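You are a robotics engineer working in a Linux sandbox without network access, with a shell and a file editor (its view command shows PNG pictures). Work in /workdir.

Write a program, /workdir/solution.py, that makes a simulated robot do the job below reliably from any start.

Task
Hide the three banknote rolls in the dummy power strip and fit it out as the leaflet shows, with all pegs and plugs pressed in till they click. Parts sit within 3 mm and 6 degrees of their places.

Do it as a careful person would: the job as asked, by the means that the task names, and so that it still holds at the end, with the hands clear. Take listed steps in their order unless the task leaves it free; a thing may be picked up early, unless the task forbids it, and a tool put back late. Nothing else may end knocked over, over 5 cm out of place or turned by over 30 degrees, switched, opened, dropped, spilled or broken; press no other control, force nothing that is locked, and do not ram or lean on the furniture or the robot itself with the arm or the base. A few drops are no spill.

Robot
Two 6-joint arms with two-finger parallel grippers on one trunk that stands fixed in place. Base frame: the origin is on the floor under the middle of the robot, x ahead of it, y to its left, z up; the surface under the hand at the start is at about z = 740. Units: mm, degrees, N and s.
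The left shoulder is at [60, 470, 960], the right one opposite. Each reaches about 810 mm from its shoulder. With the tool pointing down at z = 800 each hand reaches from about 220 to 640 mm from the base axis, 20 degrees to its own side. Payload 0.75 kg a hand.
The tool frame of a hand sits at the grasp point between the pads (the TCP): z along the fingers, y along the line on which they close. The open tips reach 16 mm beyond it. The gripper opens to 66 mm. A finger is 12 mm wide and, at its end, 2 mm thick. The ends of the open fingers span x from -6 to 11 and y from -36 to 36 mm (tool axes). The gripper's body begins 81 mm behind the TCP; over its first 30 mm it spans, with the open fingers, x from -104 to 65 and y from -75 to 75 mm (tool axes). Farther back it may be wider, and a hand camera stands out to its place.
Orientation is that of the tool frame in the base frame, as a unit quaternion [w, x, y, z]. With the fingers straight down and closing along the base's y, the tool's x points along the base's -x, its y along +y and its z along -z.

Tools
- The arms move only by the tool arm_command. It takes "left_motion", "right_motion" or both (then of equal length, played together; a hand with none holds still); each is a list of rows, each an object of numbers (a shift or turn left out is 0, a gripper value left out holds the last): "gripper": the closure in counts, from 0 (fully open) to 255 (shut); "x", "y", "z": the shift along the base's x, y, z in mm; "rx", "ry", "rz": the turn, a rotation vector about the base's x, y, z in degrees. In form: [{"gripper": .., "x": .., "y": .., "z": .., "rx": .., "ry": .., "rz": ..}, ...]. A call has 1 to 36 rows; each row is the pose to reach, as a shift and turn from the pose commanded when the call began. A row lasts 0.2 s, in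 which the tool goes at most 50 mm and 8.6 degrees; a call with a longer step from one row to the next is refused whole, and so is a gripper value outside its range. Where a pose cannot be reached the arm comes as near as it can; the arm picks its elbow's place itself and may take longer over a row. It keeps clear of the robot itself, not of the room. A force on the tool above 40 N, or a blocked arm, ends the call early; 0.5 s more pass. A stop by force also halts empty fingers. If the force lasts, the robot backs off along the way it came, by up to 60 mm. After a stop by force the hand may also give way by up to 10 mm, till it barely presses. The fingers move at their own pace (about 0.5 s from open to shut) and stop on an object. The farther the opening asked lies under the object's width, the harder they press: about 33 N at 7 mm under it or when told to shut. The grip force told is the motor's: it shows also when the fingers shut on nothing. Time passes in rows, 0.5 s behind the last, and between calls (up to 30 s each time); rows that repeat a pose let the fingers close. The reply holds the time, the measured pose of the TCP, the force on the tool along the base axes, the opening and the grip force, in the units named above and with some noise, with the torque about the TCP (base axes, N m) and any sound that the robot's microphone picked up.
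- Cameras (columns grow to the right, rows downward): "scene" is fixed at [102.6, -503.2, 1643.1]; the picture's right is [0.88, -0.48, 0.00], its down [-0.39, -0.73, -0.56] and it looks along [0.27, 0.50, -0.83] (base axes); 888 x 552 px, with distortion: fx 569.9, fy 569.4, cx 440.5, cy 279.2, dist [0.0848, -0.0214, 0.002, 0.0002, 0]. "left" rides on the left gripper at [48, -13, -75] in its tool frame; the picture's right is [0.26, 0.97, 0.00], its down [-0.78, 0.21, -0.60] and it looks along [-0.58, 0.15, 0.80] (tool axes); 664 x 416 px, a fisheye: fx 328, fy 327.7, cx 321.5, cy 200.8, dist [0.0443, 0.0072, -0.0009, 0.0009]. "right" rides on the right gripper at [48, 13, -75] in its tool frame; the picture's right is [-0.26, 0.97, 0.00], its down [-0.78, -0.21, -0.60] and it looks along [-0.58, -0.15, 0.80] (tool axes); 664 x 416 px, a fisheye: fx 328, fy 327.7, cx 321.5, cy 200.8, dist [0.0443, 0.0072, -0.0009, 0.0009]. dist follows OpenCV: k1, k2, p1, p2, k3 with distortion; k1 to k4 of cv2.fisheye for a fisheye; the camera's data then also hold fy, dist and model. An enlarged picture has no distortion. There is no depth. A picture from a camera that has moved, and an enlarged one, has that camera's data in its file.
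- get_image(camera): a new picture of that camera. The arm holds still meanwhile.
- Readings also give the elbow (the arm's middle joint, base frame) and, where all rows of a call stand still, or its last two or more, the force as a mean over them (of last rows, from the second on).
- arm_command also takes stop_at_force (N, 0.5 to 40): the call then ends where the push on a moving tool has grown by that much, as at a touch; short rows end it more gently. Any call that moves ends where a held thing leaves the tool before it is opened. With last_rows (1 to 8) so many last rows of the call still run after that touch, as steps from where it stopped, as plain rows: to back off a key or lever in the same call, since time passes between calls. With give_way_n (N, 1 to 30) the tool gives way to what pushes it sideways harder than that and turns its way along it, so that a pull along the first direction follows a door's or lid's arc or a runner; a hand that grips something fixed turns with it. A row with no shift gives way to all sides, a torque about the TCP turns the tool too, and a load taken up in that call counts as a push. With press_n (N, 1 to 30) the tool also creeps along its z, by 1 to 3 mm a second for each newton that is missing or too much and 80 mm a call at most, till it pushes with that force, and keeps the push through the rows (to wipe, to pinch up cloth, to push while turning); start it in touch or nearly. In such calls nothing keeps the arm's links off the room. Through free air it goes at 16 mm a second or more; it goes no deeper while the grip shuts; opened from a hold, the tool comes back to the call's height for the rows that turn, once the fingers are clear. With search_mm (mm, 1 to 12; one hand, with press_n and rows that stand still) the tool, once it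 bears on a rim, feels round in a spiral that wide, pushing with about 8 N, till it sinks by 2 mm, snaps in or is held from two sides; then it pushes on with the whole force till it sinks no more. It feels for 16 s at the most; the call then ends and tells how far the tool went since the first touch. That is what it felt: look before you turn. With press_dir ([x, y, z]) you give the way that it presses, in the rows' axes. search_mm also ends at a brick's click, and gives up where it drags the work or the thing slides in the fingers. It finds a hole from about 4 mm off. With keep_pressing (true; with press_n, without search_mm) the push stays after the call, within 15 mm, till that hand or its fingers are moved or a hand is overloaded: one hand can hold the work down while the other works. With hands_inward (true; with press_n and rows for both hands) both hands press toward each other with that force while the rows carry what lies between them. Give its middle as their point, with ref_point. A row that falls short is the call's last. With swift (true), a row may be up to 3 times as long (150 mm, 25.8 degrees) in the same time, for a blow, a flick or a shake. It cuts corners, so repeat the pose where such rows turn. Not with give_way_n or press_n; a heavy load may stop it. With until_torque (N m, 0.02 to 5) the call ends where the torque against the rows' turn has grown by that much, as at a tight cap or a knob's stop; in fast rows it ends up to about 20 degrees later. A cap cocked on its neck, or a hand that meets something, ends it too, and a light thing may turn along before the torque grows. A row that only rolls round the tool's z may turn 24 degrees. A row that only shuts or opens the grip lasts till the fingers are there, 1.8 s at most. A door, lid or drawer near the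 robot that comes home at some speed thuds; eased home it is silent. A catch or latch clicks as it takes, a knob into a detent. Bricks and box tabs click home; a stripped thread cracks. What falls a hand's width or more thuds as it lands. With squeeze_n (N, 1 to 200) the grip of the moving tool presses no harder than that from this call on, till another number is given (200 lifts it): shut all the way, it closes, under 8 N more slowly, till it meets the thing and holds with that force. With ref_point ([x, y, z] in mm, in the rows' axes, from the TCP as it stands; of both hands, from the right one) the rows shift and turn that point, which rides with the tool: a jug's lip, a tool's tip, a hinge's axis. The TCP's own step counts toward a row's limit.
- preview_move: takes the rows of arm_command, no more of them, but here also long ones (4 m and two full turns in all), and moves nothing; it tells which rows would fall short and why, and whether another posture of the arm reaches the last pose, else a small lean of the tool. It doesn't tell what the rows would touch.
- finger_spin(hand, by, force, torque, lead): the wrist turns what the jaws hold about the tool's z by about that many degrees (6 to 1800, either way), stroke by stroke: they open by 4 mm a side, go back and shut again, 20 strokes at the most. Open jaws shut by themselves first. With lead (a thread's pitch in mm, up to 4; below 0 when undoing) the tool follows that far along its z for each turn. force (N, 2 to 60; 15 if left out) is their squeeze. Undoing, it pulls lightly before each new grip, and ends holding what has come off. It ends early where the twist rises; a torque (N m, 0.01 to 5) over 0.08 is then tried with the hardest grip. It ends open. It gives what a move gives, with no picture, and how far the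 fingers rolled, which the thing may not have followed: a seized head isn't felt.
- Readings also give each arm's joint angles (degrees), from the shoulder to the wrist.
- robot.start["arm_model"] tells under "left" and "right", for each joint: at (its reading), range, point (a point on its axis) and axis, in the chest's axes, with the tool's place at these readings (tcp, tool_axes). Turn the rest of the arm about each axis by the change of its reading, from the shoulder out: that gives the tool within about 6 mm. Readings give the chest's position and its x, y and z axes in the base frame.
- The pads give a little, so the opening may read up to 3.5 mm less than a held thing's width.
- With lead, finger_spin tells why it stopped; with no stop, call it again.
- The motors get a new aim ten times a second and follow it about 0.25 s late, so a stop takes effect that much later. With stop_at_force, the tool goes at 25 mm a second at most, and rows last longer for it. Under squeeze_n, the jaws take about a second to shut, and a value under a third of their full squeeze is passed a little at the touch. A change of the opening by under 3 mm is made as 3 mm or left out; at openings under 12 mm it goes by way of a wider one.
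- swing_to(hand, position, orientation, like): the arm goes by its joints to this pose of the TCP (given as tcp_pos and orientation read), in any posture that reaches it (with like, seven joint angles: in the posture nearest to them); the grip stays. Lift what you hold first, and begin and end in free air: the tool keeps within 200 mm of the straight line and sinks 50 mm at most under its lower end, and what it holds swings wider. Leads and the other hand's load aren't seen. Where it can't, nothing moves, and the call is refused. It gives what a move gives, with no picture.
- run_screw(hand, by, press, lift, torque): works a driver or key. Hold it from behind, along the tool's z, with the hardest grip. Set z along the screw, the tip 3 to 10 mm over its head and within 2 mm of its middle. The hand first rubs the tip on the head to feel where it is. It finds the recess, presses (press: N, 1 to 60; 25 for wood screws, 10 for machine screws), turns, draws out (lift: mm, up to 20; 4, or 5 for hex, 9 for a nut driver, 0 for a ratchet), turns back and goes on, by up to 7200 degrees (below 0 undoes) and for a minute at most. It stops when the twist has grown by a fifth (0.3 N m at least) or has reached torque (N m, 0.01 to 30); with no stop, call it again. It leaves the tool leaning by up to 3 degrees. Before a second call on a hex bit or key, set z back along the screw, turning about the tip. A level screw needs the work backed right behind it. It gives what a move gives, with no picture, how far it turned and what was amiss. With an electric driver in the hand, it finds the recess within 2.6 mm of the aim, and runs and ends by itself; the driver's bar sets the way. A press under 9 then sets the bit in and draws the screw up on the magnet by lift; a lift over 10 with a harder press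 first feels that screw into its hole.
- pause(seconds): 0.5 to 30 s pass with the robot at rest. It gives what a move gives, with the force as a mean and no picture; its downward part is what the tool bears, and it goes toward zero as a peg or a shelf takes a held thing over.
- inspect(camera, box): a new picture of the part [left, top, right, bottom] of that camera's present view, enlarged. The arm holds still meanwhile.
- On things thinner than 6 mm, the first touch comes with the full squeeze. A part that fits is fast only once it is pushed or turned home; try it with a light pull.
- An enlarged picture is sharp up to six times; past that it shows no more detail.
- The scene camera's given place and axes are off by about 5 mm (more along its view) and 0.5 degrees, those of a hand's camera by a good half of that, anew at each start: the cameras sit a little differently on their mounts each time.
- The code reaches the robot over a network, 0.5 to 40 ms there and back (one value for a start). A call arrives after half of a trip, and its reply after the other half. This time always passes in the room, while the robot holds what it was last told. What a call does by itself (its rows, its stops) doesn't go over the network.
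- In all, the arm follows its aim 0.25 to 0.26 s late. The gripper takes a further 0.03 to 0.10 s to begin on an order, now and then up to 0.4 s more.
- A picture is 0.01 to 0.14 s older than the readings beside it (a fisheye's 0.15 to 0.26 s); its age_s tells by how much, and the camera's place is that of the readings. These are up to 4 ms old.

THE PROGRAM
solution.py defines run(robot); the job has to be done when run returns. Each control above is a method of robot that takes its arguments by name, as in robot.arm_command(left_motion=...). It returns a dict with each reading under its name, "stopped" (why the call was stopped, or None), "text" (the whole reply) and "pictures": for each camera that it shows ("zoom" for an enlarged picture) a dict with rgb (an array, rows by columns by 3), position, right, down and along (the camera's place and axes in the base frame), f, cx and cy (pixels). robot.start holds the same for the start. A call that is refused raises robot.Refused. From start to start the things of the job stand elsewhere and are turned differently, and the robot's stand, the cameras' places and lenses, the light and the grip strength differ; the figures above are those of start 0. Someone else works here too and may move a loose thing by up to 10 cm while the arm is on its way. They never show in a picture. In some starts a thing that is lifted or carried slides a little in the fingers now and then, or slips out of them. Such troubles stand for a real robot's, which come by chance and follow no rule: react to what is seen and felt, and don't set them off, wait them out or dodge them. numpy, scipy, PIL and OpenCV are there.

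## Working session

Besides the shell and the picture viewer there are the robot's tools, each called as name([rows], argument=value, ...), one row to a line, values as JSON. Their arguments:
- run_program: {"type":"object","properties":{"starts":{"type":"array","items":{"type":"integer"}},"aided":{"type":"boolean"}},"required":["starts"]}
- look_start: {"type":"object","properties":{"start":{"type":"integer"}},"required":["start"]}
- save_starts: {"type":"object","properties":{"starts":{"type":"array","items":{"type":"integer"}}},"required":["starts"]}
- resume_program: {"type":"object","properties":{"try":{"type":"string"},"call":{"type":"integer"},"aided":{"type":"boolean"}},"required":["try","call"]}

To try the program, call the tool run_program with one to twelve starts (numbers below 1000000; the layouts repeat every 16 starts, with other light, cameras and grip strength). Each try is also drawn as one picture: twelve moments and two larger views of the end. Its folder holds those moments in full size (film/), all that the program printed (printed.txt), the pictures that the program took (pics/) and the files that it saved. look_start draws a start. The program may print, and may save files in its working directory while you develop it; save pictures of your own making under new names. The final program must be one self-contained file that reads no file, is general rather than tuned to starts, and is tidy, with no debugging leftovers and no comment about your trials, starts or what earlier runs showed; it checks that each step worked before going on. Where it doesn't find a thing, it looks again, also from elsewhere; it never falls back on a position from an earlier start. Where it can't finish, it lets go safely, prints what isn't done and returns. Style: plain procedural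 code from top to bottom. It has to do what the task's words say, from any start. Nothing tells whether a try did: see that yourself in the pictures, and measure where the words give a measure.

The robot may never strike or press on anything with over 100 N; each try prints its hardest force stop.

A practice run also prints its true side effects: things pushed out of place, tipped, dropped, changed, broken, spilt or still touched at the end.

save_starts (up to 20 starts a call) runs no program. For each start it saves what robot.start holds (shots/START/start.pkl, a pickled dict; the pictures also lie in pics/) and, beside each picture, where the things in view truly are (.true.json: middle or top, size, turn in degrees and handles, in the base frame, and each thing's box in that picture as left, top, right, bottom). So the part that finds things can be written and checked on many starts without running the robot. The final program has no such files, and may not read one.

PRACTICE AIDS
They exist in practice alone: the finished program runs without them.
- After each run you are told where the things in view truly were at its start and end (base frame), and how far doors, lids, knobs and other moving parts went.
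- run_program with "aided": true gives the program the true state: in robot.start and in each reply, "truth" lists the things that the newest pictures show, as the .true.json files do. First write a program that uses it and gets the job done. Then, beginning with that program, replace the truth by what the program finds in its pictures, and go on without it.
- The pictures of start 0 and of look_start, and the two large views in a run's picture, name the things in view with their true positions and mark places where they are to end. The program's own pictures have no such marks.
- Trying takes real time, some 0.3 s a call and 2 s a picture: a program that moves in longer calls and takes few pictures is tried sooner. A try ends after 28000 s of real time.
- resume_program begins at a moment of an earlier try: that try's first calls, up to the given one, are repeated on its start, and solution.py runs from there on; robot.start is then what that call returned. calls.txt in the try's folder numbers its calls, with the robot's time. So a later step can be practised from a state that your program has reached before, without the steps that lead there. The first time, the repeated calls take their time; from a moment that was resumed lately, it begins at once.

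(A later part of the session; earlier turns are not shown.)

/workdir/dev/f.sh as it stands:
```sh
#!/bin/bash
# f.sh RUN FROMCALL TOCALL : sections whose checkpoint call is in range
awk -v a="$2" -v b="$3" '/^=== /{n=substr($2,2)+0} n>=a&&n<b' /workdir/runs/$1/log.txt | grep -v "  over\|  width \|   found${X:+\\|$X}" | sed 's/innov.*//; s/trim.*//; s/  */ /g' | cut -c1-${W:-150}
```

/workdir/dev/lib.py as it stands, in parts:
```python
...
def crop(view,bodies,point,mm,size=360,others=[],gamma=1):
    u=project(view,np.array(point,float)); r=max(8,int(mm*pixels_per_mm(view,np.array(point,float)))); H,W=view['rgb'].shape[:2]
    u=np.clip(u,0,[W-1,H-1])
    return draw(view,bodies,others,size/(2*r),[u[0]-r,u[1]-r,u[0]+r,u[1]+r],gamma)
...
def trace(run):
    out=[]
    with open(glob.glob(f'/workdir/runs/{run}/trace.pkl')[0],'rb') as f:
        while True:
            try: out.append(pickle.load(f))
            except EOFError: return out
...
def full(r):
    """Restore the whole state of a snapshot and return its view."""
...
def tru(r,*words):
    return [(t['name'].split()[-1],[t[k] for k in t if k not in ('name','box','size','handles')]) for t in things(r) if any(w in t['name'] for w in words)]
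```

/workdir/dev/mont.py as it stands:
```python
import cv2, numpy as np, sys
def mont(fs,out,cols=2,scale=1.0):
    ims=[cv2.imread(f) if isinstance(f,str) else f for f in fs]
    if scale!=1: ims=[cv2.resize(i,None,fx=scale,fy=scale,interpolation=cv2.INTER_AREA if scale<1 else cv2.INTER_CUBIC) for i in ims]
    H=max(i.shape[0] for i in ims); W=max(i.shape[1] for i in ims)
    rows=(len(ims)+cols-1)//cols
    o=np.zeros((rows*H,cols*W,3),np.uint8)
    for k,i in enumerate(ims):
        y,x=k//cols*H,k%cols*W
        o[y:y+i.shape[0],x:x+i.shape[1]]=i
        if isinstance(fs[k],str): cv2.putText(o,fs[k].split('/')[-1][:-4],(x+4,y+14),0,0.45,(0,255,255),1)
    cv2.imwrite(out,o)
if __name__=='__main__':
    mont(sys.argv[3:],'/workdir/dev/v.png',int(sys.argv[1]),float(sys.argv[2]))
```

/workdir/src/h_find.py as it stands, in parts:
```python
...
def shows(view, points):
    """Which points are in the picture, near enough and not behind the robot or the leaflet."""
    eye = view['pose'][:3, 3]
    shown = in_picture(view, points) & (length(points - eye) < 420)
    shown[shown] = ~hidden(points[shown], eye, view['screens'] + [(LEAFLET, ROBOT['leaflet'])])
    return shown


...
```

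run_program(starts=[22,29,30,24,21,25,19,16,17,18,20,26], aided=true)

```text
start 22: the program ran to its end; ended at 1885 s after 1108 calls; force stops 2, the hardest at 40 N; side effects: none; picture: runs/029_start22/film.png
truly, at the start (base frame, mm): blue banknote roll middle [568.0, 295.0, 759.0], turned 0.0 degrees; blue banknote roll middle [508.0, 295.0, 759.0], turned 0.0 degrees; blue banknote roll middle [448.0, 295.0, 759.0], turned 0.0 degrees; socket deck middle [435.0, 50.0, 756.0], turned -90.0 degrees; switch insert middle [391.0, 367.0, 762.0], turned 95.0 degrees; red socket insert middle [328.0, 364.0, 760.0], turned 86.0 degrees; yellow socket insert middle [634.0, 356.0, 756.0], turned 87.0 degrees; green socket insert middle [568.0, 420.0, 760.0], turned -90.0 degrees; blue socket insert middle [487.0, 428.0, 760.0], turned -54.0 degrees; face frame middle [343.0, 50.0, 754.0], turned -90.0 degrees; locking peg middle [595.0, -323.0, 755.0], turned 116.0 degrees; locking peg middle [299.0, -244.0, 757.0], turned 50.0 degrees; phone charger middle [517.0, -271.0, 761.0], turned 170.0 degrees; mains adaptor middle [415.0, -197.0, 764.0], turned 153.0 degrees; night light middle [657.0, -207.0, 761.0], turned 34.0 degrees; mosquito repeller middle [301.0, -321.0, 768.0], turned 166.0 degrees
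truly, at the end (base frame, mm): socket deck middle [526.0, 51.0, 782.0], turned -90.0 degrees; switch insert middle [526.0, 159.0, 797.0], turned 90.0 degrees; red socket insert middle [525.0, 105.0, 795.0], turned -90.0 degrees; yellow socket insert middle [526.0, 51.0, 795.0], turned 90.0 degrees; green socket insert middle [526.0, -3.0, 795.0], turned -90.0 degrees; blue socket insert middle [526.0, -57.0, 795.0], turned -90.0 degrees; face frame middle [526.0, 50.0, 796.0], turned -90.0 degrees; locking peg middle [526.0, 199.0, 792.0], turned 65.0 degrees; locking peg middle [526.0, -97.0, 792.0], turned -101.0 degrees; phone charger middle [525.0, 105.0, 818.0], turned 90.0 degrees; mains adaptor middle [526.0, 51.0, 822.0], turned 90.0 degrees; night light middle [526.0, -3.0, 818.0], turned 90.0 degrees; mosquito repeller middle [526.0, -58.0, 813.0], turned -90.0 degrees; usb lamp middle [525.0, 106.0, 866.0], turned -91.0 degrees
The rolls are hidden and the power strip is fitted out.

start 29: the program ran to its end; ended at 1916 s after 1067 calls; force stops 0; side effects: none; picture: runs/029_start29/film.png
truly, at the start (base frame, mm): blue banknote roll middle [568.0, 245.0, 759.0], turned 0.0 degrees; blue banknote roll middle [508.0, 245.0, 759.0], turned 0.0 degrees; blue banknote roll middle [448.0, 245.0, 759.0], turned 0.0 degrees; socket deck middle [435.0, 0.0, 756.0], turned -90.0 degrees; switch insert middle [325.0, 240.0, 762.0], turned 172.0 degrees; red socket insert middle [391.0, 340.0, 760.0], turned -93.0 degrees; yellow socket insert middle [626.0, 313.0, 757.0], turned 173.0 degrees; green socket insert middle [304.0, 371.0, 760.0], turned 24.0 degrees; blue socket insert middle [541.0, 394.0, 760.0], turned -131.0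 degrees; face frame middle [343.0, 0.0, 754.0], turned -90.0 degrees; locking peg middle [377.0, -313.0, 757.0], turned 57.0 degrees; locking peg middle [271.0, -327.0, 762.0], turned 173.0 degrees; phone charger middle [684.0, -334.0, 753.0], turned 145.0 degrees; mains adaptor middle [498.0, -393.0, 764.0], turned -64.0 degrees; night light middle [525.0, -279.0, 768.0], turned 176.0 degrees; mosquito repeller middle [438.0, -201.0, 768.0], turned -88.0 degrees
truly, at the end (base frame, mm): socket deck middle [528.0, -1.0, 782.0], turned -90.0 degrees; switch insert middle [528.0, 107.0, 797.0], turned -90.0 degrees; red socket insert middle [527.0, 53.0, 795.0], turned 90.0 degrees; yellow socket insert middle [528.0, -1.0, 795.0], turned 90.0 degrees; green socket insert middle [528.0, -55.0, 795.0], turned 91.0 degrees; blue socket insert middle [528.0, -109.0, 795.0], turned -90.0 degrees; face frame middle [528.0, -1.0, 796.0], turned -90.0 degrees; locking peg middle [528.0, -149.0, 791.0], turned -75.0 degrees; locking peg middle [528.0, 147.0, 792.0], turned -63.0 degrees; phone charger middle [527.0, 54.0, 818.0], turned 90.0 degrees; mains adaptor middle [528.0, -2.0, 822.0], turned 90.0 degrees; night light middle [528.0, -56.0, 819.0], turned -89.0 degrees; mosquito repeller middle [528.0, -109.0, 813.0], turned -90.0 degrees; usb lamp middle [527.0, 54.0, 866.0], turned -91.0 degrees
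The rolls are hidden and the power strip is fitted out.

start 30: the program ran to its end; ended at 3606 s after 1421 calls; force stops 0; side effects: none; picture: runs/029_start30/film.png
truly, at the start (base frame, mm): blue banknote roll middle [618.0, 245.0, 759.0], turned 0.0 degrees; blue banknote roll middle [558.0, 245.0, 759.0], turned 0.0 degrees; blue banknote roll middle [498.0, 245.0, 759.0], turned 0.0 degrees; socket deck middle [485.0, 0.0, 756.0], turned -90.0 degrees; switch insert middle [381.0, 231.0, 762.0], turned 52.0 degrees; red socket insert middle [478.0, 319.0, 760.0], turned 12.0 degrees; yellow socket insert middle [614.0, 349.0, 760.0], turned -160.0 degrees; green socket insert middle [355.0, 333.0, 760.0], turned -149.0 degrees; blue socket insert middle [542.0, 406.0, 760.0], turned 108.0 degrees; face frame middle [393.0, 0.0, 754.0], turned -90.0 degrees; locking peg middle [451.0, -198.0, 757.0], turned -167.0 degrees; locking peg middle [338.0, -121.0, 751.0], turned 142.0 degrees; phone charger middle [575.0, -308.0, 761.0], turned 161.0 degrees; mains adaptor middle [638.0, -391.0, 764.0], turned -117.0 degrees; night light middle [701.0, -274.0, 761.0], turned 42.0 degrees; mosquito repeller middle [505.0, -376.0, 768.0], turned -17.0 degrees
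truly, at the end (base frame, mm): blue banknote roll middle [578.0, 1.0, 763.0], turned 180.0 degrees; blue banknote roll middle [577.0, 82.0, 763.0], turned 180.0 degrees; blue banknote roll middle [574.0, -79.0, 768.0], turned -53.0 degrees; socket deck middle [484.0, -1.0, 756.0], turned -90.0 degrees; switch insert middle [381.0, 231.0, 762.0], turned 52.0 degrees; red socket insert middle [478.0, 319.0, 760.0], turned 12.0 degrees; yellow socket insert middle [614.0, 349.0, 760.0], turned -160.0 degrees; green socket insert middle [355.0, 333.0, 760.0], turned -149.0 degrees; blue socket insert middle [542.0, 406.0, 760.0], turned 108.0 degrees; face frame middle [393.0, 0.0, 754.0], turned -90.0 degrees; locking peg middle [451.0, -198.0, 757.0], turned -167.0 degrees; locking peg middle [338.0, -121.0, 751.0], turned 141.0 degrees; phone charger middle [575.0, -308.0, 761.0], turned 161.0 degrees; mains adaptor middle [638.0, -391.0, 764.0], turned -117.0 degrees; night light middle [701.0, -274.0, 761.0], turned 42.0 degrees; mosquito repeller middle [505.0, -376.0, 768.0], turned -19.0 degrees
roll 3: it slipped out of the fingers
roll 3: it is not to be seen
roll 3: there is no way to take it
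roll 3: there is no way to take it
roll 3: there is no way to take it
roll 3: there is no way to take it
roll 3: there is no way to take it
roll 3: it is not where it was
roll 3: it is not to be seen
roll 3: it is not to be seen
roll 3: it is not where it was
roll 3: it is not to be seen
roll 3: it is not to be seen
roll 3: it is not to be seen
roll 3: it is not to be seen
roll 3: it is not to be seen
roll 3: it is not to be seen
roll 3: it is not to be seen
roll 3: it is not to be seen
roll 3: it is not to be seen
roll 3: it is not to be seen
roll 3: it is not to be seen
roll 3: there is no way to take it
roll 3: there is no way to take it
roll 3: there is no way to take it
roll 3: there is no way to take it
roll 3: there is no way to take it
roll 3: there is no way to take it
Not done: roll 3, deck, switch, red socket, yellow socket, green socket, blue socket, frame, left peg, right peg, charger, adaptor, night light, repeller, stick.

start 24: the program ran to its end; ended at 1958 s after 1122 calls; force stops 3, the hardest at 40 N; side effects: none; picture: runs/029_start24/film.png
truly, at the start (base frame, mm): blue banknote roll middle [568.0, 295.0, 759.0], turned 0.0 degrees; blue banknote roll middle [508.0, 295.0, 759.0], turned 0.0 degrees; blue banknote roll middle [448.0, 295.0, 759.0], turned 0.0 degrees; socket deck middle [435.0, 50.0, 756.0], turned -90.0 degrees; switch insert middle [332.0, 439.0, 762.0], turned -112.0 degrees; red socket insert middle [412.0, 376.0, 760.0], turned 113.0 degrees; yellow socket insert middle [679.0, 359.0, 752.0], turned -27.0 degrees; green socket insert middle [402.0, 454.0, 760.0], turned 60.0 degrees; blue socket insert middle [542.0, 446.0, 760.0], turned 154.0 degrees; face frame middle [345.0,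 80.0, 754.0], turned -93.0 degrees; locking peg middle [367.0, -119.0, 757.0], turned 161.0 degrees; locking peg middle [317.0, -275.0, 757.0], turned 101.0 degrees; phone charger middle [570.0, -312.0, 761.0], turned -86.0 degrees; mains adaptor middle [433.0, -347.0, 764.0], turned -43.0 degrees; night light middle [529.0, -209.0, 768.0], turned 119.0 degrees; mosquito repeller middle [427.0, -163.0, 768.0], turned -40.0 degrees
truly, at the end (base frame, mm): socket deck middle [526.0, 49.0, 782.0], turned -90.0 degrees; switch insert middle [527.0, 157.0, 797.0], turned 90.0 degrees; red socket insert middle [526.0, 103.0, 795.0], turned -90.0 degrees; yellow socket insert middle [527.0, 48.0, 795.0], turned -90.0 degrees; green socket insert middle [526.0, -6.0, 795.0], turned 90.0 degrees; blue socket insert middle [526.0, -59.0, 795.0], turned 90.0 degrees; face frame middle [526.0, 48.0, 796.0], turned -90.0 degrees; locking peg middle [527.0, -99.0, 791.0], turned -102.0 degrees; locking peg middle [527.0, 197.0, 791.0], turned 79.0 degrees; phone charger middle [526.0, 103.0, 818.0], turned 90.0 degrees; mains adaptor middle [527.0, 48.0, 822.0], turned 90.0 degrees; night light middle [526.0, -6.0, 819.0], turned -90.0 degrees; mosquito repeller middle [526.0, -60.0, 813.0], turned -90.0 degrees; usb lamp middle [526.0, 103.0, 866.0], turned -90.0 degrees
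The rolls are hidden and the power strip is fitted out.

start 21: the program ran to its end; ended at 2143 s after 1208 calls; force stops 0; side effects: none; picture: runs/029_start21/film.png
truly, at the start (base frame, mm): blue banknote roll middle [568.0, 295.0, 759.0], turned 0.0 degrees; blue banknote roll middle [508.0, 295.0, 759.0], turned 0.0 degrees; blue banknote roll middle [448.0, 295.0, 759.0], turned 0.0 degrees; socket deck middle [435.0, 50.0, 756.0], turned -90.0 degrees; switch insert middle [388.0, 339.0, 762.0], turned -8.0 degrees; red socket insert middle [416.0, 432.0, 760.0], turned -13.0 degrees; yellow socket insert middle [755.0, 368.0, 752.0], turned 168.0 degrees; green socket insert middle [309.0, 438.0, 760.0], turned -72.0 degrees; blue socket insert middle [579.0, 438.0, 760.0], turned 51.0 degrees; face frame middle [345.0, 30.0, 754.0], turned -90.0 degrees; locking peg middle [413.0, -324.0, 757.0], turned 75.0 degrees; locking peg middle [406.0, -247.0, 757.0], turned 83.0 degrees; phone charger middle [522.0, -279.0, 761.0], turned 170.0 degrees; mains adaptor middle [610.0, -322.0, 764.0], turned -112.0 degrees; night light middle [596.0, -198.0, 769.0], turned -38.0 degrees; mosquito repeller middle [305.0, -261.0, 768.0], turned -170.0 degrees
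truly, at the end (base frame, mm): socket deck middle [527.0, 48.0, 782.0], turned -90.0 degrees; switch insert middle [527.0, 156.0, 797.0], turned 90.0 degrees; red socket insert middle [527.0, 102.0, 795.0], turned 90.0 degrees; yellow socket insert middle [527.0, 48.0, 795.0], turned 90.0 degrees; green socket insert middle [527.0, -6.0, 795.0], turned 90.0 degrees; blue socket insert middle [526.0, -60.0, 795.0], turned 90.0 degrees; face frame middle [527.0, 48.0, 796.0], turned -90.0 degrees; locking peg middle [527.0, 196.0, 791.0], turned 91.0 degrees; phone charger middle [527.0, 102.0, 819.0], turned 90.0 degrees; mains adaptor middle [527.0, 48.0, 822.0], turned -90.0 degrees; night light middle [527.0, -7.0, 819.0], turned -90.0 degrees; mosquito repeller middle [526.0, -61.0, 813.0], turned -90.0 degrees; usb lamp middle [527.0, 102.0, 867.0], turned 89.0 degrees
switch: it slid in the fingers
switch: the fingers did not shut on it as planned
switch: the fingers did not shut on it as planned
switch: the fingers did not shut on it as planned
switch: it slipped out of the fingers
The rolls are hidden and the power strip is fitted out.

start 25: the program ran to its end; ended at 2402 s after 1416 calls; force stops 2, the hardest at 40 N; side effects: none; picture: runs/029_start25/film.png
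truly, at the start (base frame, mm): blue banknote roll middle [618.0, 345.0, 759.0], turned 0.0 degrees; blue banknote roll middle [558.0, 345.0, 759.0], turned 0.0 degrees; blue banknote roll middle [498.0, 345.0, 759.0], turned 0.0 degrees; socket deck middle [485.0, 100.0, 756.0], turned -90.0 degrees; switch insert middle [394.0, 374.0, 762.0], turned 6.0 degrees; red socket insert middle [538.0, 480.0, 760.0], turned 60.0 degrees; yellow socket insert middle [762.0, 402.0, 752.0], turned -134.0 degrees; green socket insert middle [384.0, 474.0, 760.0], turned 3.0 degrees; blue socket insert middle [416.0, 308.0, 760.0], turned 88.0 degrees; face frame middle [393.0, 100.0, 754.0], turned -90.0 degrees; locking peg middle [452.0, -300.0, 757.0], turned 160.0 degrees; locking peg middle [518.0, -251.0, 757.0], turned 81.0 degrees; phone charger middle [689.0, -214.0, 753.0], turned -10.0 degrees; mains adaptor middle [632.0, -280.0, 764.0], turned 54.0 degrees; night light middle [598.0, -93.0, 769.0], turned -175.0 degrees; mosquito repeller middle [348.0, -263.0, 768.0], turned 175.0 degrees
truly, at the end (base frame, mm): socket deck middle [577.0, 99.0, 782.0], turned -90.0 degrees; switch insert middle [577.0, 207.0, 797.0], turned 90.0 degrees; red socket insert middle [577.0, 153.0, 795.0], turned -90.0 degrees; yellow socket insert middle [577.0, 99.0, 795.0], turned -90.0 degrees; green socket insert middle [577.0, 45.0, 795.0], turned -90.0 degrees; blue socket insert middle [577.0, -9.0, 795.0], turned -90.0 degrees; face frame middle [577.0, 99.0, 796.0], turned -90.0 degrees; locking peg middle [577.0, 247.0, 792.0], turned 109.0 degrees; locking peg middle [577.0, -49.0, 792.0], turned -120.0 degrees; phone charger middle [577.0, 153.0, 818.0], turned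 -90.0 degrees; mains adaptor middle [577.0, 99.0, 822.0], turned 90.0 degrees; night light middle [577.0, 44.0, 819.0], turned 90.0 degrees; mosquito repeller middle [577.0, -10.0, 813.0], turned -90.0 degrees; usb lamp middle [577.0, 153.0, 866.0], turned -91.0 degrees
night light: it does not go into its seat
night light: it slid in the fingers
night light: it is not where it was
charger: it slid in the fingers
The rolls are hidden and the power strip is fitted out.

start 19: the program ran to its end; ended at 2212 s after 1244 calls; force stops 0; side effects: none; picture: runs/029_start19/film.png
truly, at the start (base frame, mm): blue banknote roll middle [618.0, 245.0, 759.0], turned 0.0 degrees; blue banknote roll middle [558.0, 245.0, 759.0], turned 0.0 degrees; blue banknote roll middle [498.0, 245.0, 759.0], turned 0.0 degrees; socket deck middle [485.0, 0.0, 756.0], turned -90.0 degrees; switch insert middle [442.0, 240.0, 762.0], turned 44.0 degrees; red socket insert middle [464.0, 329.0, 760.0], turned 75.0 degrees; yellow socket insert middle [674.0, 339.0, 758.0], turned -169.0 degrees; green socket insert middle [355.0, 341.0, 760.0], turned 156.0 degrees; blue socket insert middle [543.0, 360.0, 760.0], turned -90.0 degrees; face frame middle [393.0, 0.0, 754.0], turned -90.0 degrees; locking peg middle [335.0, -306.0, 757.0], turned 110.0 degrees; locking peg middle [644.0, -393.0, 757.0], turned 62.0 degrees; phone charger middle [635.0, -291.0, 761.0], turned 63.0 degrees; mains adaptor middle [476.0, -370.0, 764.0], turned 140.0 degrees; night light middle [575.0, -199.0, 768.0], turned 64.0 degrees; mosquito repeller middle [548.0, -340.0, 768.0], turned -93.0 degrees
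truly, at the end (base frame, mm): socket deck middle [577.0, -1.0, 782.0], turned -90.0 degrees; switch insert middle [577.0, 108.0, 797.0], turned -90.0 degrees; red socket insert middle [577.0, 53.0, 795.0], turned -90.0 degrees; yellow socket insert middle [577.0, 0.0, 795.0], turned -90.0 degrees; green socket insert middle [577.0, -54.0, 795.0], turned 90.0 degrees; blue socket insert middle [577.0, -109.0, 795.0], turned -90.0 degrees; face frame middle [577.0, 0.0, 796.0], turned -90.0 degrees; locking peg middle [577.0, -148.0, 791.0], turned -112.0 degrees; locking peg middle [577.0, 148.0, 791.0], turned 118.0 degrees; phone charger middle [577.0, 54.0, 819.0], turned 90.0 degrees; mains adaptor middle [577.0, -1.0, 822.0], turned 90.0 degrees; night light middle [577.0, -55.0, 819.0], turned -90.0 degrees; mosquito repeller middle [577.0, -109.0, 813.0], turned -90.0 degrees; usb lamp middle [577.0, 55.0, 866.0], turned 91.0 degrees
night light: it slid in the fingers
The rolls are hidden and the power strip is fitted out.

start 16: the program ran to its end; ended at 1854 s after 1030 calls; force stops 0; side effects: none; picture: runs/029_start16/film.png
truly, at the start (base frame, mm): blue banknote roll middle [518.0, 245.0, 759.0], turned 0.0 degrees; blue banknote roll middle [458.0, 245.0, 759.0], turned 0.0 degrees; blue banknote roll middle [398.0, 245.0, 759.0], turned 0.0 degrees; socket deck middle [385.0, 0.0, 756.0], turned -90.0 degrees; switch insert middle [332.0, 285.0, 762.0], turned -100.0 degrees; red socket insert middle [368.0, 360.0, 760.0], turned -90.0 degrees; yellow socket insert middle [577.0, 360.0, 757.0], turned 19.0 degrees; green socket insert middle [264.0, 324.0, 760.0], turned -80.0 degrees; blue socket insert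 middle [254.0, 258.0, 760.0], turned -16.0 degrees; face frame middle [293.0, 0.0, 754.0], turned -90.0 degrees; locking peg middle [397.0, -194.0, 757.0], turned 100.0 degrees; locking peg middle [373.0, -303.0, 757.0], turned -20.0 degrees; phone charger middle [538.0, -296.0, 761.0], turned -141.0 degrees; mains adaptor middle [251.0, -323.0, 764.0], turned 87.0 degrees; night light middle [508.0, -240.0, 779.0], turned -90.0 degrees; mosquito repeller middle [449.0, -316.0, 768.0], turned -116.0 degrees
truly, at the end (base frame, mm): socket deck middle [478.0, -1.0, 782.0], turned -90.0 degrees; switch insert middle [477.0, 107.0, 797.0], turned -90.0 degrees; red socket insert middle [478.0, 53.0, 795.0], turned 90.0 degrees; yellow socket insert middle [478.0, -1.0, 795.0], turned -89.0 degrees; green socket insert middle [478.0, -55.0, 795.0], turned 91.0 degrees; blue socket insert middle [478.0, -108.0, 795.0], turned -90.0 degrees; face frame middle [478.0, -1.0, 796.0], turned -90.0 degrees; locking peg middle [477.0, 147.0, 791.0], turned 71.0 degrees; locking peg middle [478.0, -149.0, 792.0], turned -140.0 degrees; phone charger middle [478.0, 53.0, 819.0], turned 90.0 degrees; mains adaptor middle [478.0, -1.0, 822.0], turned 91.0 degrees; night light middle [478.0, -56.0, 819.0], turned -89.0 degrees; mosquito repeller middle [478.0, -109.0, 813.0], turned -90.0 degrees; usb lamp middle [478.0, 53.0, 867.0], turned 90.0 degrees
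The rolls are hidden and the power strip is fitted out.

start 17: the program ran to its end; ended at 2093 s after 1163 calls; force stops 1, the hardest at 40 N; side effects: none; picture: runs/029_start17/film.png
truly, at the start (base frame, mm): blue banknote roll middle [568.0, 295.0, 759.0], turned 0.0 degrees; blue banknote roll middle [508.0, 295.0, 759.0], turned 0.0 degrees; blue banknote roll middle [448.0, 295.0, 759.0], turned 0.0 degrees; socket deck middle [435.0, 50.0, 756.0], turned -90.0 degrees; switch insert middle [379.0, 258.0, 762.0], turned -140.0 degrees; red socket insert middle [430.0, 447.0, 760.0], turned 122.0 degrees; yellow socket insert middle [526.0, 404.0, 760.0], turned 122.0 degrees; green socket insert middle [324.0, 381.0, 760.0], turned -32.0 degrees; blue socket insert middle [395.0, 375.0, 760.0], turned 81.0 degrees; face frame middle [343.0, 50.0, 754.0], turned -90.0 degrees; locking peg middle [345.0, -233.0, 757.0], turned 116.0 degrees; locking peg middle [412.0, -331.0, 757.0], turned -136.0 degrees; phone charger middle [664.0, -281.0, 753.0], turned -97.0 degrees; mains adaptor middle [506.0, -205.0, 764.0], turned -35.0 degrees; night light middle [589.0, -151.0, 768.0], turned -11.0 degrees; mosquito repeller middle [491.0, -341.0, 768.0], turned -82.0 degrees
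truly, at the end (base frame, mm): socket deck middle [527.0, 49.0, 782.0], turned -90.0 degrees; switch insert middle [527.0, 157.0, 797.0], turned -90.0 degrees; red socket insert middle [527.0, 103.0, 795.0], turned -90.0 degrees; yellow socket insert middle [528.0, 49.0, 795.0], turned -90.0 degrees; green socket insert middle [527.0, -5.0, 795.0], turned 90.0 degrees; blue socket insert middle [527.0, -59.0, 795.0], turned 90.0 degrees; face frame middle [527.0, 49.0, 796.0], turned -90.0 degrees; locking peg middle [528.0, -99.0, 792.0], turned -89.0 degrees; locking peg middle [527.0, 197.0, 792.0], turned 99.0 degrees; phone charger middle [527.0, 104.0, 819.0], turned -90.0 degrees; mains adaptor middle [528.0, 50.0, 822.0], turned 90.0 degrees; night light middle [527.0, -6.0, 818.0], turned -90.0 degrees; mosquito repeller middle [527.0, -59.0, 813.0], turned -90.0 degrees; usb lamp middle [527.0, 104.0, 867.0], turned -91.0 degrees
adaptor: it slid in the fingers
The rolls are hidden and the power strip is fitted out.

start 18: the program ran to its end; ended at 1735 s after 1040 calls; force stops 0; side effects: none; picture: runs/029_start18/film.png
truly, at the start (base frame, mm): blue banknote roll middle [518.0, 345.0, 759.0], turned 0.0 degrees; blue banknote roll middle [458.0, 345.0, 759.0], turned 0.0 degrees; blue banknote roll middle [398.0, 345.0, 759.0], turned 0.0 degrees; socket deck middle [385.0, 100.0, 756.0], turned -90.0 degrees; switch insert middle [287.0, 316.0, 762.0], turned -23.0 degrees; red socket insert middle [356.0, 505.0, 760.0], turned -85.0 degrees; yellow socket insert middle [547.0, 433.0, 760.0], turned 1.0 degrees; green socket insert middle [299.0, 423.0, 760.0], turned 151.0 degrees; blue socket insert middle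 [483.0, 496.0, 760.0], turned 155.0 degrees; face frame middle [293.0, 100.0, 754.0], turned -90.0 degrees; locking peg middle [320.0, -100.0, 757.0], turned -136.0 degrees; locking peg middle [276.0, -208.0, 757.0], turned -75.0 degrees; phone charger middle [492.0, -264.0, 761.0], turned 36.0 degrees; mains adaptor middle [357.0, -204.0, 764.0], turned 177.0 degrees; night light middle [463.0, -154.0, 768.0], turned -125.0 degrees; mosquito repeller middle [367.0, -312.0, 768.0], turned -87.0 degrees
truly, at the end (base frame, mm): socket deck middle [475.0, 98.0, 782.0], turned -90.0 degrees; switch insert middle [476.0, 206.0, 797.0], turned -90.0 degrees; red socket insert middle [476.0, 152.0, 795.0], turned -90.0 degrees; yellow socket insert middle [475.0, 98.0, 795.0], turned -90.0 degrees; green socket insert middle [475.0, 44.0, 795.0], turned -91.0 degrees; blue socket insert middle [475.0, -11.0, 795.0], turned -90.0 degrees; face frame middle [475.0, 98.0, 796.0], turned -90.0 degrees; locking peg middle [476.0, -50.0, 791.0], turned 170.0 degrees; locking peg middle [476.0, 246.0, 791.0], turned 61.0 degrees; phone charger middle [476.0, 152.0, 819.0], turned 90.0 degrees; mains adaptor middle [475.0, 99.0, 822.0], turned 90.0 degrees; night light middle [475.0, 43.0, 819.0], turned -91.0 degrees; mosquito repeller middle [475.0, -11.0, 813.0], turned -90.0 degrees; usb lamp middle [476.0, 152.0, 867.0], turned -92.0 degrees; dummy power strip middle [476.0, 98.0, 763.0], turned -90.0 degrees; brown parts board middle [401.0, 98.0, 761.0], turned -90.0 degrees
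deck: it is not where it was
The rolls are hidden and the power strip is fitted out.

start 20: the program ran to its end; ended at 1964 s after 1127 calls; force stops 0; side effects: none; picture: runs/029_start20/film.png
truly, at the start (base frame, mm): blue banknote roll middle [618.0, 245.0, 759.0], turned 0.0 degrees; blue banknote roll middle [558.0, 245.0, 759.0], turned 0.0 degrees; blue banknote roll middle [498.0, 245.0, 759.0], turned 0.0 degrees; socket deck middle [485.0, 0.0, 756.0], turned -90.0 degrees; switch insert middle [429.0, 235.0, 762.0], turned 151.0 degrees; red socket insert middle [475.0, 404.0, 760.0], turned 69.0 degrees; yellow socket insert middle [658.0, 322.0, 760.0], turned 64.0 degrees; green socket insert middle [389.0, 402.0, 760.0], turned 170.0 degrees; blue socket insert middle [556.0, 411.0, 760.0], turned 11.0 degrees; face frame middle [393.0, 0.0, 754.0], turned -90.0 degrees; locking peg middle [505.0, -264.0, 757.0], turned 64.0 degrees; locking peg middle [386.0, -199.0, 757.0], turned 23.0 degrees; phone charger middle [692.0, -333.0, 756.0], turned -45.0 degrees; mains adaptor middle [488.0, -406.0, 764.0], turned -6.0 degrees; night light middle [711.0, -250.0, 761.0], turned -24.0 degrees; mosquito repeller middle [485.0, -349.0, 768.0], turned -6.0 degrees
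truly, at the end (base frame, mm): socket deck middle [577.0, 0.0, 782.0], turned -90.0 degrees; switch insert middle [577.0, 108.0, 797.0], turned -90.0 degrees; red socket insert middle [577.0, 54.0, 795.0], turned 90.0 degrees; yellow socket insert middle [577.0, 0.0, 795.0], turned 90.0 degrees; green socket insert middle [577.0, -54.0, 795.0], turned -90.0 degrees; blue socket insert middle [577.0, -108.0, 795.0], turned -90.0 degrees; face frame middle [577.0, 0.0, 796.0], turned -90.0 degrees; locking peg middle [577.0, -148.0, 791.0], turned -110.0 degrees; locking peg middle [577.0, 148.0, 792.0], turned 118.0 degrees; phone charger middle [577.0, 55.0, 819.0], turned 90.0 degrees; mains adaptor middle [577.0, -1.0, 822.0], turned 90.0 degrees; night light middle [577.0, -55.0, 819.0], turned 90.0 degrees; mosquito repeller middle [577.0, -108.0, 813.0], turned -90.0 degrees; usb lamp middle [576.0, 56.0, 867.0], turned 90.0 degrees
The rolls are hidden and the power strip is fitted out.

start 26: the program ran to its end; ended at 2419 s after 1337 calls; force stops 0; side effects: none; picture: runs/029_start26/film.png
truly, at the start (base frame, mm): blue banknote roll middle [618.0, 245.0, 759.0], turned 0.0 degrees; blue banknote roll middle [558.0, 245.0, 759.0], turned 0.0 degrees; blue banknote roll middle [498.0, 245.0, 759.0], turned 0.0 degrees; socket deck middle [485.0, 0.0, 756.0], turned -90.0 degrees; switch insert middle [363.0, 236.0, 762.0], turned 46.0 degrees; red socket insert middle [461.0, 404.0, 760.0], turned -141.0 degrees; yellow socket insert middle [649.0, 324.0, 760.0], turned 165.0 degrees; green socket insert middle [435.0, 325.0, 760.0], turned 25.0 degrees; blue socket insert middle [446.0, 257.0, 760.0], turned 108.0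 degrees; face frame middle [393.0, 0.0, 754.0], turned -90.0 degrees; locking peg middle [434.0, -261.0, 757.0], turned 26.0 degrees; locking peg middle [353.0, -289.0, 757.0], turned 28.0 degrees; phone charger middle [645.0, -319.0, 761.0], turned 4.0 degrees; mains adaptor middle [460.0, -213.0, 764.0], turned -4.0 degrees; night light middle [686.0, -100.0, 760.0], turned 138.0 degrees; mosquito repeller middle [481.0, -352.0, 768.0], turned 74.0 degrees
truly, at the end (base frame, mm): socket deck middle [574.0, -2.0, 782.0], turned -90.0 degrees; switch insert middle [575.0, 106.0, 797.0], turned -90.0 degrees; red socket insert middle [574.0, 52.0, 795.0], turned -90.0 degrees; yellow socket insert middle [574.0, -2.0, 795.0], turned 90.0 degrees; blue socket insert middle [574.0, -111.0, 795.0], turned 90.0 degrees; face frame middle [575.0, -2.0, 796.0], turned -90.0 degrees; locking peg middle [575.0, 146.0, 792.0], turned 101.0 degrees; locking peg middle [575.0, -150.0, 791.0], turned -121.0 degrees; phone charger middle [574.0, 53.0, 819.0], turned 90.0 degrees; mains adaptor middle [574.0, -3.0, 822.0], turned 90.0 degrees; night light middle [574.0, -57.0, 818.0], turned 90.0 degrees; mosquito repeller middle [574.0, -111.0, 812.0], turned -90.0 degrees; usb lamp middle [574.0, 53.0, 867.0], turned 88.0 degrees
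blue socket: it slipped out of the fingers
green socket: it slipped out of the fingers
The rolls are hidden and the power strip is fitted out.
```

```bash
cd /workdir/dev; W=200 ./f.sh 029_start30 0 400 | sed -n 1,140p
```

```text
 camera left 0.98 [-3.26 2.58 4.89 -0.02 0.01 0.06]
 camera right 0.99 [ 0.64 3.75 -6.07 -0. -0. -0.15]
=== #50 roll 1 clock 151.6 cpu 39.11
roll 1 0 151.6
 close roll 1 0.88 0.99
 off seat [-19.82 162.18 -1.65 -3.81 -0.23 0.02] 0
 plan 3.64 8 22 [('left', ([ 0. , -0.24, -0.97]))] [-19.82 244.18 13.35]
 there roll 1 1.0 0.86
 there roll 1 1.0 0.9
 miss 0.28 [([-0.12, 0.26, -0.47, -0.14, -0.47, 0.3 ])]
 widths [20.9] 22
 grip left 0.93 0.93 [-0.07 -0.32 0.56 0.11 -0.31 -0.23] 
 place True 4 11.07 3.32
 grip left 0.94 0.94 [-0.14 0.07 0.12 -0.04 -0.43 -0.01] 
 grip left 0.93 0.93 [-0.04 -0.01 0.03 0.03 -0.24 0.02] 
 grip left 0.96 0.96 [-0. 0.01 0.03 -0. -0.15 0.01] 
 there roll 1 0.99 0.85
 off seat [-0.34 0.04 0.12 -0.04 -0. -0.1 ] 0
=== #86 roll 2 clock 207.9 cpu 41.45
roll 2 0 207.9
 close roll 2 0.91 0.99
 off seat [ 40.04 244.51 -3.87 0.3 0.04 0.26] 0
 plan 6.15 8 22 [('left', ([ 0.16, -0.42, -0.89]))] [ 40.04 244.51 11.13]
 there roll 2 0.93 0.7
 there roll 2 0.99 0.62
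 miss 0.37 [([-0.2 , 0.12, -0.84, -0.01, -0.04, 0.21])]
 widths [21.1] 22
 grip left 0.68 0.9 [ 1.52 0.34 -0.5 -0.19 -1.43 0.74] 
 place True 4 17.19 6.25
 grip left 0.87 0.87 [-0.05 -0.01 -0.15 0.05 0.2 -0.15] 
 grip left 0.9 0.9 [ 0.06 0. -0.02 0.03 0.09 -0.05] 
 grip left 0.89 0.89 [ 0.02 -0. -0.01 0. 0.04 -0.01] 
 there roll 2 0.94 0.9
 off seat [ 0.67 1.34 0.38 0.88 -0.08 0.27] 0
=== #124 roll 3 clock 264.9 cpu 44.22
roll 3 0 264.9
 close roll 3 0.86 0.99
 off seat [-79.85 325.83 -1.06 -3.83 -0.09 0.04] 0
 plan 5.77 8 22 [('left', ([ 0. , 0.11, -0.99]))] [-79.85 243.83 13.94]
 there roll 3 1.0 0.83
 there roll 3 0.98 0.91
 miss 0.51 [([-0.57, 0.23, -0.63, -0.52, -0.55, 0.01])]
 widths [21.1] 22
 grip left 0.89 0.89 [-0.43 -0.23 0.59 -0.01 -1.42 -0.44] 
 place False 8 0.0 5.62
 grip left 0.77 0.77 [-0.12 -0.02 0.2 0.05 0.06 0.3 ] 
 grip left 0.82 0.82 [-0.01 0.03 0.17 -0.04 -0.1 0.04] 
 grip left 0.85 0.85 [-0.02 0.02 0.1 -0.03 -0.06 0. ] 
roll 3 1 323.3
 close roll 3 0.81 1.0
 off seat [-93.47 107.31 13.91 0.91 0.05 89.75] 0
 plan 3.86 8 22 [('right', ([ 0.33, 0.17, -0.93]))] [-93.47 25.31 28.91]
 there roll 3 0.97 0.81
 there roll 3 0.92 0.83
 miss 0.31 [([ 0.16, 0.15, -0.47, 0.02, -0.2 , 0.28])]
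 widths [21.1] 22
 grip right 0.89 0.89 [ 0.87 -0.67 1.16 0.4 -1.02 -0.92] 
 place True 2 6.14 2.63
 #180 arm_command stopped in row 8 (right hand): the held thing left the tool; the commanded pose is now the measured one []
 SETBACK it slipped out of the fingers
roll 3 2 362.2
 SETBACK it is not to be seen
 check roll 1 1.0 0.76
 check roll 2 0.74 0.64
=== #275 roll 3 clock 629.1 cpu 112.07
roll 3 0 629.1
 close roll 3 0.62 0.99
 close roll 3 0.55 0.97
 close roll 3 0.72 0.97
 off seat [-0.41 84.42 0.28 -1.03 -0. 0.09] 0
 SETBACK there is no way to take it
roll 3 1 663.7
 close roll 3 0.64 0.84
 close roll 3 0.78 0.96
 off seat [ 0.13 83.38 -0.36 -1.67 0.2 -0.46] 0
 SETBACK there is no way to take it
roll 3 2 674.2
 close roll 3 0.74 0.94
 close roll 3 0.72 0.99
 off seat [ 0.34 83.43 2.59 4.5 0.94 0.08] 0
 SETBACK there is no way to take it
roll 3 3 687.5
 close roll 3 0.7 0.99
 close roll 3 0.8 1.0
 off seat [ 0.17 83.6 0.84 -1.12 0.04 -0.01] 0
 SETBACK there is no way to take it
roll 3 4 697.5
 close roll 3 0.76 0.98
 close roll 3 0.72 0.98
 off seat [ 0.01 84.21 0.71 -0.66 0.05 -0.01] 0
 SETBACK there is no way to take it
roll 3 5 714.9
 close roll 3 0.57 0.98
 close roll 3 0.51 0.92
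 close roll 3 -0.41 0.74
 close roll 3 0.13 0.69
 off seat [12.79 26.3 0.56 1.32 0.83 61.51] 0
 plan 7.94 0 22 [('right', ([ 0.36, 0.18, -0.91]))] [ 12.79 -55.7 15.56]
 there roll 3 0.93 -0.26
 refit -0.23 [-1.09 -1.69 -2.99 0.09 -0.06 2.34]
 SETBACK it is not where it was
 check roll 1 1.0 0.79
 check roll 2 0.77 0.64
=== #381 roll 3 clock 895.6 cpu 157.17
roll 3 0 895.6
 close roll 3 0.2 0.77
 SETBACK it is not to be seen
roll 3 1 1060.2
 close roll 3 0.57 0.97
 close roll 3 0.57 0.96
 close roll 3 0.31 0.91
 SETBACK it is not to be seen
roll 3 2 1259.1
 close roll 3 0.56 0.67
 close roll 3 0.51 0.67
 close roll 3 0.57 0.89
 close roll 3 0.59 0.95
 off seat [-41. 53.16 -1.28 -5.65 -3.1 64.26] 0
 plan 3.35 2 27 [('right', ([ 0.34, 0.1 , -0.93]))] [-41. -28.84 13.72]
 there roll 3 0.93 -0.22
 refit 0.02 [ 3.31 4.66 0.65 0.11 -0.76 -4. ]
 SETBACK it is not where it was
 check roll 1 1.0 0.8
 check roll 2 0.68 0.65
```

```bash
cd /workdir/dev; export OMP_NUM_THREADS=1; cat > t.py <<'E'
from lib import *
R=[r for r in trace('029_start30') if r['view'] is not None and 175<r['call']<300]
print([(r['call'],r['tag'][0]) for r in R][:60])
ims=[]
for r in R:
    v=full(r); pt=np.array([0,-80,18.])
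    if shows(v,pt[None])[0] and len(ims)<10:
        ims.append(cv2.resize(crop(v,[],pt,70,260,gamma=.8),(260,260))); cv2.putText(ims[-1],'#%d'%r['call'],(4,14),0,.5,(0,255,0),1)
        print(r['call'],tru(r,'roll'))
mont(ims,'v.png',5,1)
E
python t.py | cut -c1-300 | head -5
```

```text
[(179, 'l'), (185, 'a'), (187, 'a'), (190, 'a'), (192, 'a'), (194, 'a'), (197, 'a'), (199, 'a'), (201, 'a'), (203, 'a'), (205, 'a'), (207, 'a'), (209, 'a'), (211, 'a'), (213, 'a'), (215, 'a'), (217, 'a'), (221, 'a'), (224, 'a'), (227, 'a'), (229, 'a'), (231, 'a'), (234, 'a'), (236, 'a'), (238, 'a'),
185 [('roll', [[578.0, 1.0, 763.0], 0.0, 90, [752.0, 774.0]]), ('roll', [[577.0, 82.0, 763.0], 180.0, 90, [752.0, 774.0]]), ('roll', [[540.0, -17.0, 785.0], -138.0, 54, [754.0, 816.0]])]
190 [('roll', [[578.0, 1.0, 763.0], 0.0, 90, [752.0, 774.0]]), ('roll', [[577.0, 82.0, 763.0], 180.0, 90, [752.0, 774.0]]), ('roll', [[540.0, -17.0, 785.0], -138.0, 54, [754.0, 816.0]])]
194 [('roll', [[578.0, 1.0, 763.0], 0.0, 90, [752.0, 774.0]]), ('roll', [[577.0, 82.0, 763.0], 180.0, 90, [752.0, 774.0]]), ('roll', [[540.0, -17.0, 785.0], -138.0, 54, [754.0, 816.0]])]
203 [('roll', [[578.0, 1.0, 763.0], 0.0, 90, [752.0, 774.0]]), ('roll', [[577.0, 82.0, 763.0], 180.0, 90, [752.0, 774.0]]), ('roll', [[540.0, -17.0, 785.0], -138.0, 54, [754.0, 816.0]])]
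```

View /workdir/dev/v.png

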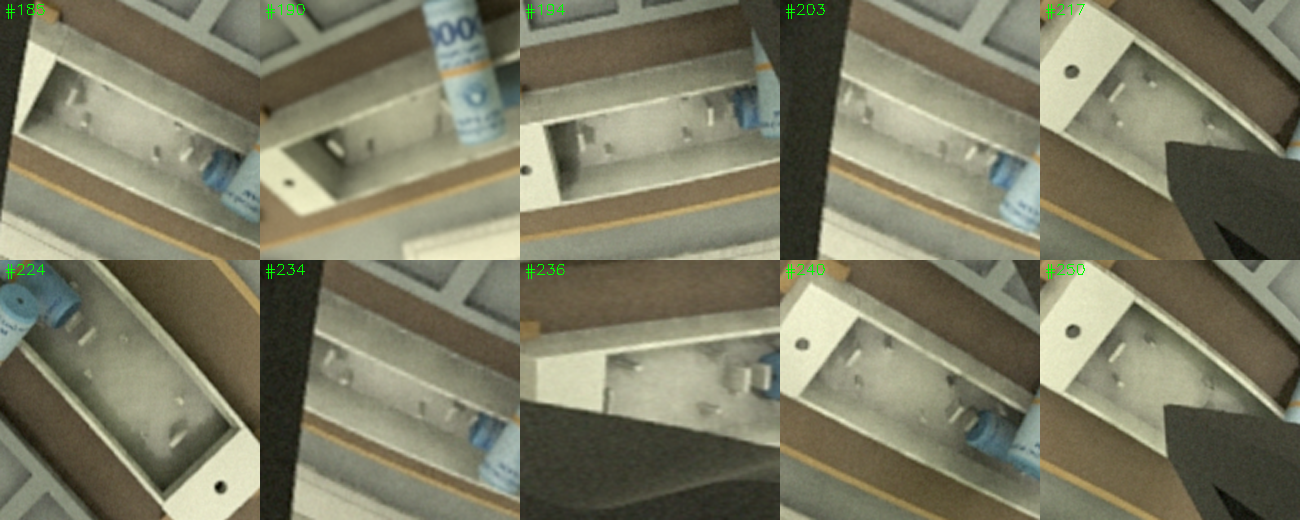

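```bash
cd /workdir/dev; grep -n "^=== \|SETBACK" ../runs/029_start21/log.txt | grep -B1 -A1 SETBACK | cut -c1-90; X="settle" W=170 ./f.sh 029_start21 200 330 | awk '/^switch/{p=1} /^=== /{if($3!="switch")p=0} p' | head -70
```

```text
288:=== #451 switch clock 787.8 cpu 81.62
306:   SETBACK it slid in the fingers
328:   SETBACK the fingers did not shut on it as planned
338:   SETBACK the fingers did not shut on it as planned
348:   SETBACK the fingers did not shut on it as planned
380:   SETBACK it slipped out of the fingers
414:=== #660 frame clock 1178.6 cpu 107.69
```

```bash
cd /workdir/dev; for s in 22 24 25 17; do echo "start $s"; grep -n "stopped" ../runs/029_start$s/log.txt | cut -c1-170; done; grep -n "^=== \|SETBACK" ../runs/029_start25/log.txt | grep -B1 -A1 SETBACK | cut -c1-90
```

```text
start 22
460:      #668 arm_command stopped in row 14 (right hand): the force on the tool passed its limit at 40 N (the readings are from after the stop); the commanded pose is no
581:      #836 arm_command stopped in row 10 (left hand): the force on the tool passed its limit at 40 N (the readings are from after the stop); the commanded pose is now
start 24
565:      #861 arm_command stopped in row 15 (right hand): the force on the tool passed its limit at 40 N (the readings are from after the stop); the commanded pose is no
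606:      #914 arm_command stopped in row 5 (right hand): the force on the tool passed its limit at 40 N (the readings are from after the stop); the commanded pose is now
627:      #940 arm_command stopped in row 5 (right hand): the force on the tool passed its limit at 40 N (the readings are from after the stop); the commanded pose is now
start 25
705:      #1057 arm_command stopped in row 4 (left hand): the force on the tool passed its limit at 40 N (the readings are from after the stop); the commanded pose is now
725:      #1083 arm_command stopped in row 5 (left hand): the force on the tool passed its limit at 40 N (the readings are from after the stop); the commanded pose is now
start 17
697:      #1029 arm_command stopped in row 13 (right hand): the force on the tool passed its limit at 40 N (the readings are from after the stop); the commanded pose is n
499:=== #741 night light clock 1287.4 cpu 134.96
602:   SETBACK it does not go into its seat
657:   SETBACK it slid in the fingers
728:   SETBACK it is not where it was
743:=== #1110 adaptor clock 1858.8 cpu 163.62
803:=== #1195 charger clock 1987.7 cpu 169.75
817:   SETBACK it slid in the fingers
863:=== #1283 repeller clock 2147.0 cpu 180.81
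```

```bash
cd /workdir/dev; sed -n 288,414p ../runs/029_start21/log.txt | grep -v "  over\|  width \|   found" | sed 's/innov.*//; s/  */ /g' | cut -c1-170
```

```text
=== #451 switch clock 787.8 cpu 81.62
switch 0 787.8
 close switch 0.96 1.0
 off seat [ 70.02 -474.34 -6.9 96.81 -140.72 3.75] 0
 plan 4.14 8 42 [('right', ([ 0.52, -0.33, -0.79]))] [ 71.2 -366.87 28.76]
 there switch 0.86 0.56
 there switch 1.0 0.68
 miss 0.26 [([-0.27, -0.09, -0.14, 0.1 , -0.13, -0.1 ])]
 widths [43.2] 42
 grip right 0.69 0.69 [-0.81 -0.08 -0.33 0.14 -1.5 0.87] 
 place False 8 0.0 3.53
 grip right 0.53 0.53 [ 0.01 -0.04 0.2 -0.2 0.09 0.15] 
 grip right 0.43 0.43 [ 0.03 0.07 -0.07 -0.03 -0.11 -0.05] 
 grip right 0.4 0.77 [ 0.24 -0.28 -4.08 0.02 -16.96 1.41] 
 SETBACK it slid in the fingers
switch 1 841.4
 place False 8 0.0 5.76
 grip right 0.83 0.83 [-0.02 -0.07 0.15 0.07 0.21 0.12] 
 grip right 0.68 0.68 [ 0.05 0.03 0.09 -0.04 -0.08 -0.12] 
 grip right 0.7 0.7 [ 0.05 -0. 0.07 -0.02 -0.07 -0.08] 
switch 2 873.1
 close switch 0.86 1.0
 off seat [-102.16 -258.04 -7.77 -179.38 -2.84 0.44] 0
 plan 4.38 8 42 [('right', ([-0.03, 0.77, -0.63]))] [-100.97 -150.57 27.89]
 there switch 0.74 0.54
 refit 0.82 [ 3.84 0.5 4.77 -4.3 -1.16 -2.41]
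 there switch 1.0 0.82
 miss 0.15 [([-0.08, -0.1 , 0.31, 0.62, -0.26, 0.34])]
 widths [47.4] 42
 SETBACK the fingers did not shut on it as planned
switch 3 905.8
 close switch 0.87 0.99
 off seat [-102.26 -254.39 -7.87 7.64 -167.83 11.55] 0
 plan 4.25 8 42 [('right', ([-0.2 , 0.66, -0.72]))] [-101.08 -146.92 27.79]
 there switch 0.7 0.53
 refit 0.8 [ 0.12 -0.36 2.86 5.1 -10.83 -1.71]
 there switch 1.0 0.79
 miss 0.49 [([ 0.31, -0.05, 0.62, 0.55, -0.51, -0.1 ])]
 widths [47.4] 42
 SETBACK the fingers did not shut on it as planned
switch 4 933.9
 close switch 0.78 1.0
 close switch 0.74 1.0
 off seat [-101.83 -255.35 -3.45 172.79 9.83 -9.65] 0
 plan 4.32 8 42 [('right', ([-0.15, 0.47, -0.87]))] [-100.65 -147.88 32.2 ]
 there switch 1.0 0.71
 there switch 1.0 0.79
 miss 0.33 [([ 0.03, 0.25, 0.71, -0.21, -0.08, -0.11])]
 widths [48.6] 42
 SETBACK the fingers did not shut on it as planned
switch 5 980.0
 close switch 0.65 0.98
 close switch 0.85 1.0
 off seat [-103.55 -253.32 1.19 -126.89 121.11 5.45] 0
 plan 4.34 8 42 [('right', ([ 0.65, 0.1 , -0.75]))] [-102.36 -145.85 36.85]
 there switch 1.0 0.69
 there switch 1.0 0.55
 miss 0.35 [([-0.26, -0.2 , -0.24, -0. , -0.68, -0.49])]
 widths [41.6] 42
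 grip right 0.77 0.77 [ 0.05 -0.33 0.01 -1.23 0.46 0.16] 
 place False 8 0.0 3.7
 grip right 0.8 0.8 [-0.03 -0.14 0.03 -0.6 0.43 -0.27] 
 grip right 0.82 0.82 [-0.14 -0.07 -0.1 -0.11 0.2 -0.07] 
 grip right 0.65 0.65 [-0.03 -0. -0.01 -0.06 0.14 -0.03] 
switch 6 1061.0
 close switch 0.9 1.0
 off seat [-103.24 -27.75 -6.79 -50.57 -168.96 -0.42] 0
 plan 4.32 8 42 [('left', ([-0.37, -0.46, -0.81]))] [-102.06 79.72 28.87]
 there switch 1.0 0.76
 there switch 1.0 0.79
 miss 0.39 [([-0.23, 0.34, 0.56, -0.21, -0.48, 0.08])]
 widths [41.9] 42
 #611 arm_command stopped in row 8 (left hand): the held thing left the tool; the commanded pose is now the measured one []
 SETBACK it slipped out of the fingers
switch 7 1094.8
 close switch 0.9 1.0
 off seat [-142.3 181.4 -37.69 0.35 -1.21 82.3 ] 0
 plan 0.45 8 37 [('left', ([-0.16, 0.04, -0.99]))] [-141.12 288.87 -2.04]
 there switch 0.96 0.94
 there switch 0.96 0.95
 miss 0.31 [([-0.36, 0.12, -0.25, -0.03, -0.45, 0.2 ])]
 widths [35.8] 37
 grip left 0.94 0.94 [ 0.11 0.02 -0.13 0.47 0.56 0.08] 
 place True 8 0.0 0.22
 grip left 0.98 0.98 [ 0.15 -0.03 -0.02 0.1 0.38 0.05] 
 grip left 0.99 0.99 [ 0.08 0.01 -0.02 -0.02 0.22 0. ] 
 grip left 1.0 1.0 [ 0.03 0.01 -0.01 -0.01 0.14 -0.03] 
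 settle 0 [[-0.07 -0.05 -0.58]] [-0.24 0.18]
 there switch 0.94 0.91
 off seat [ 0.26 0.07 -0.27 1.08 -1.07 -0.01] 0
 check switch 0.92 0.86
 check red socket 0.96 0.83
 check yellow socket 0.97 0.85
 check green socket 0.96 0.84
 check blue socket 0.99 0.82
=== #660 frame clock 1178.6 cpu 107.69
```

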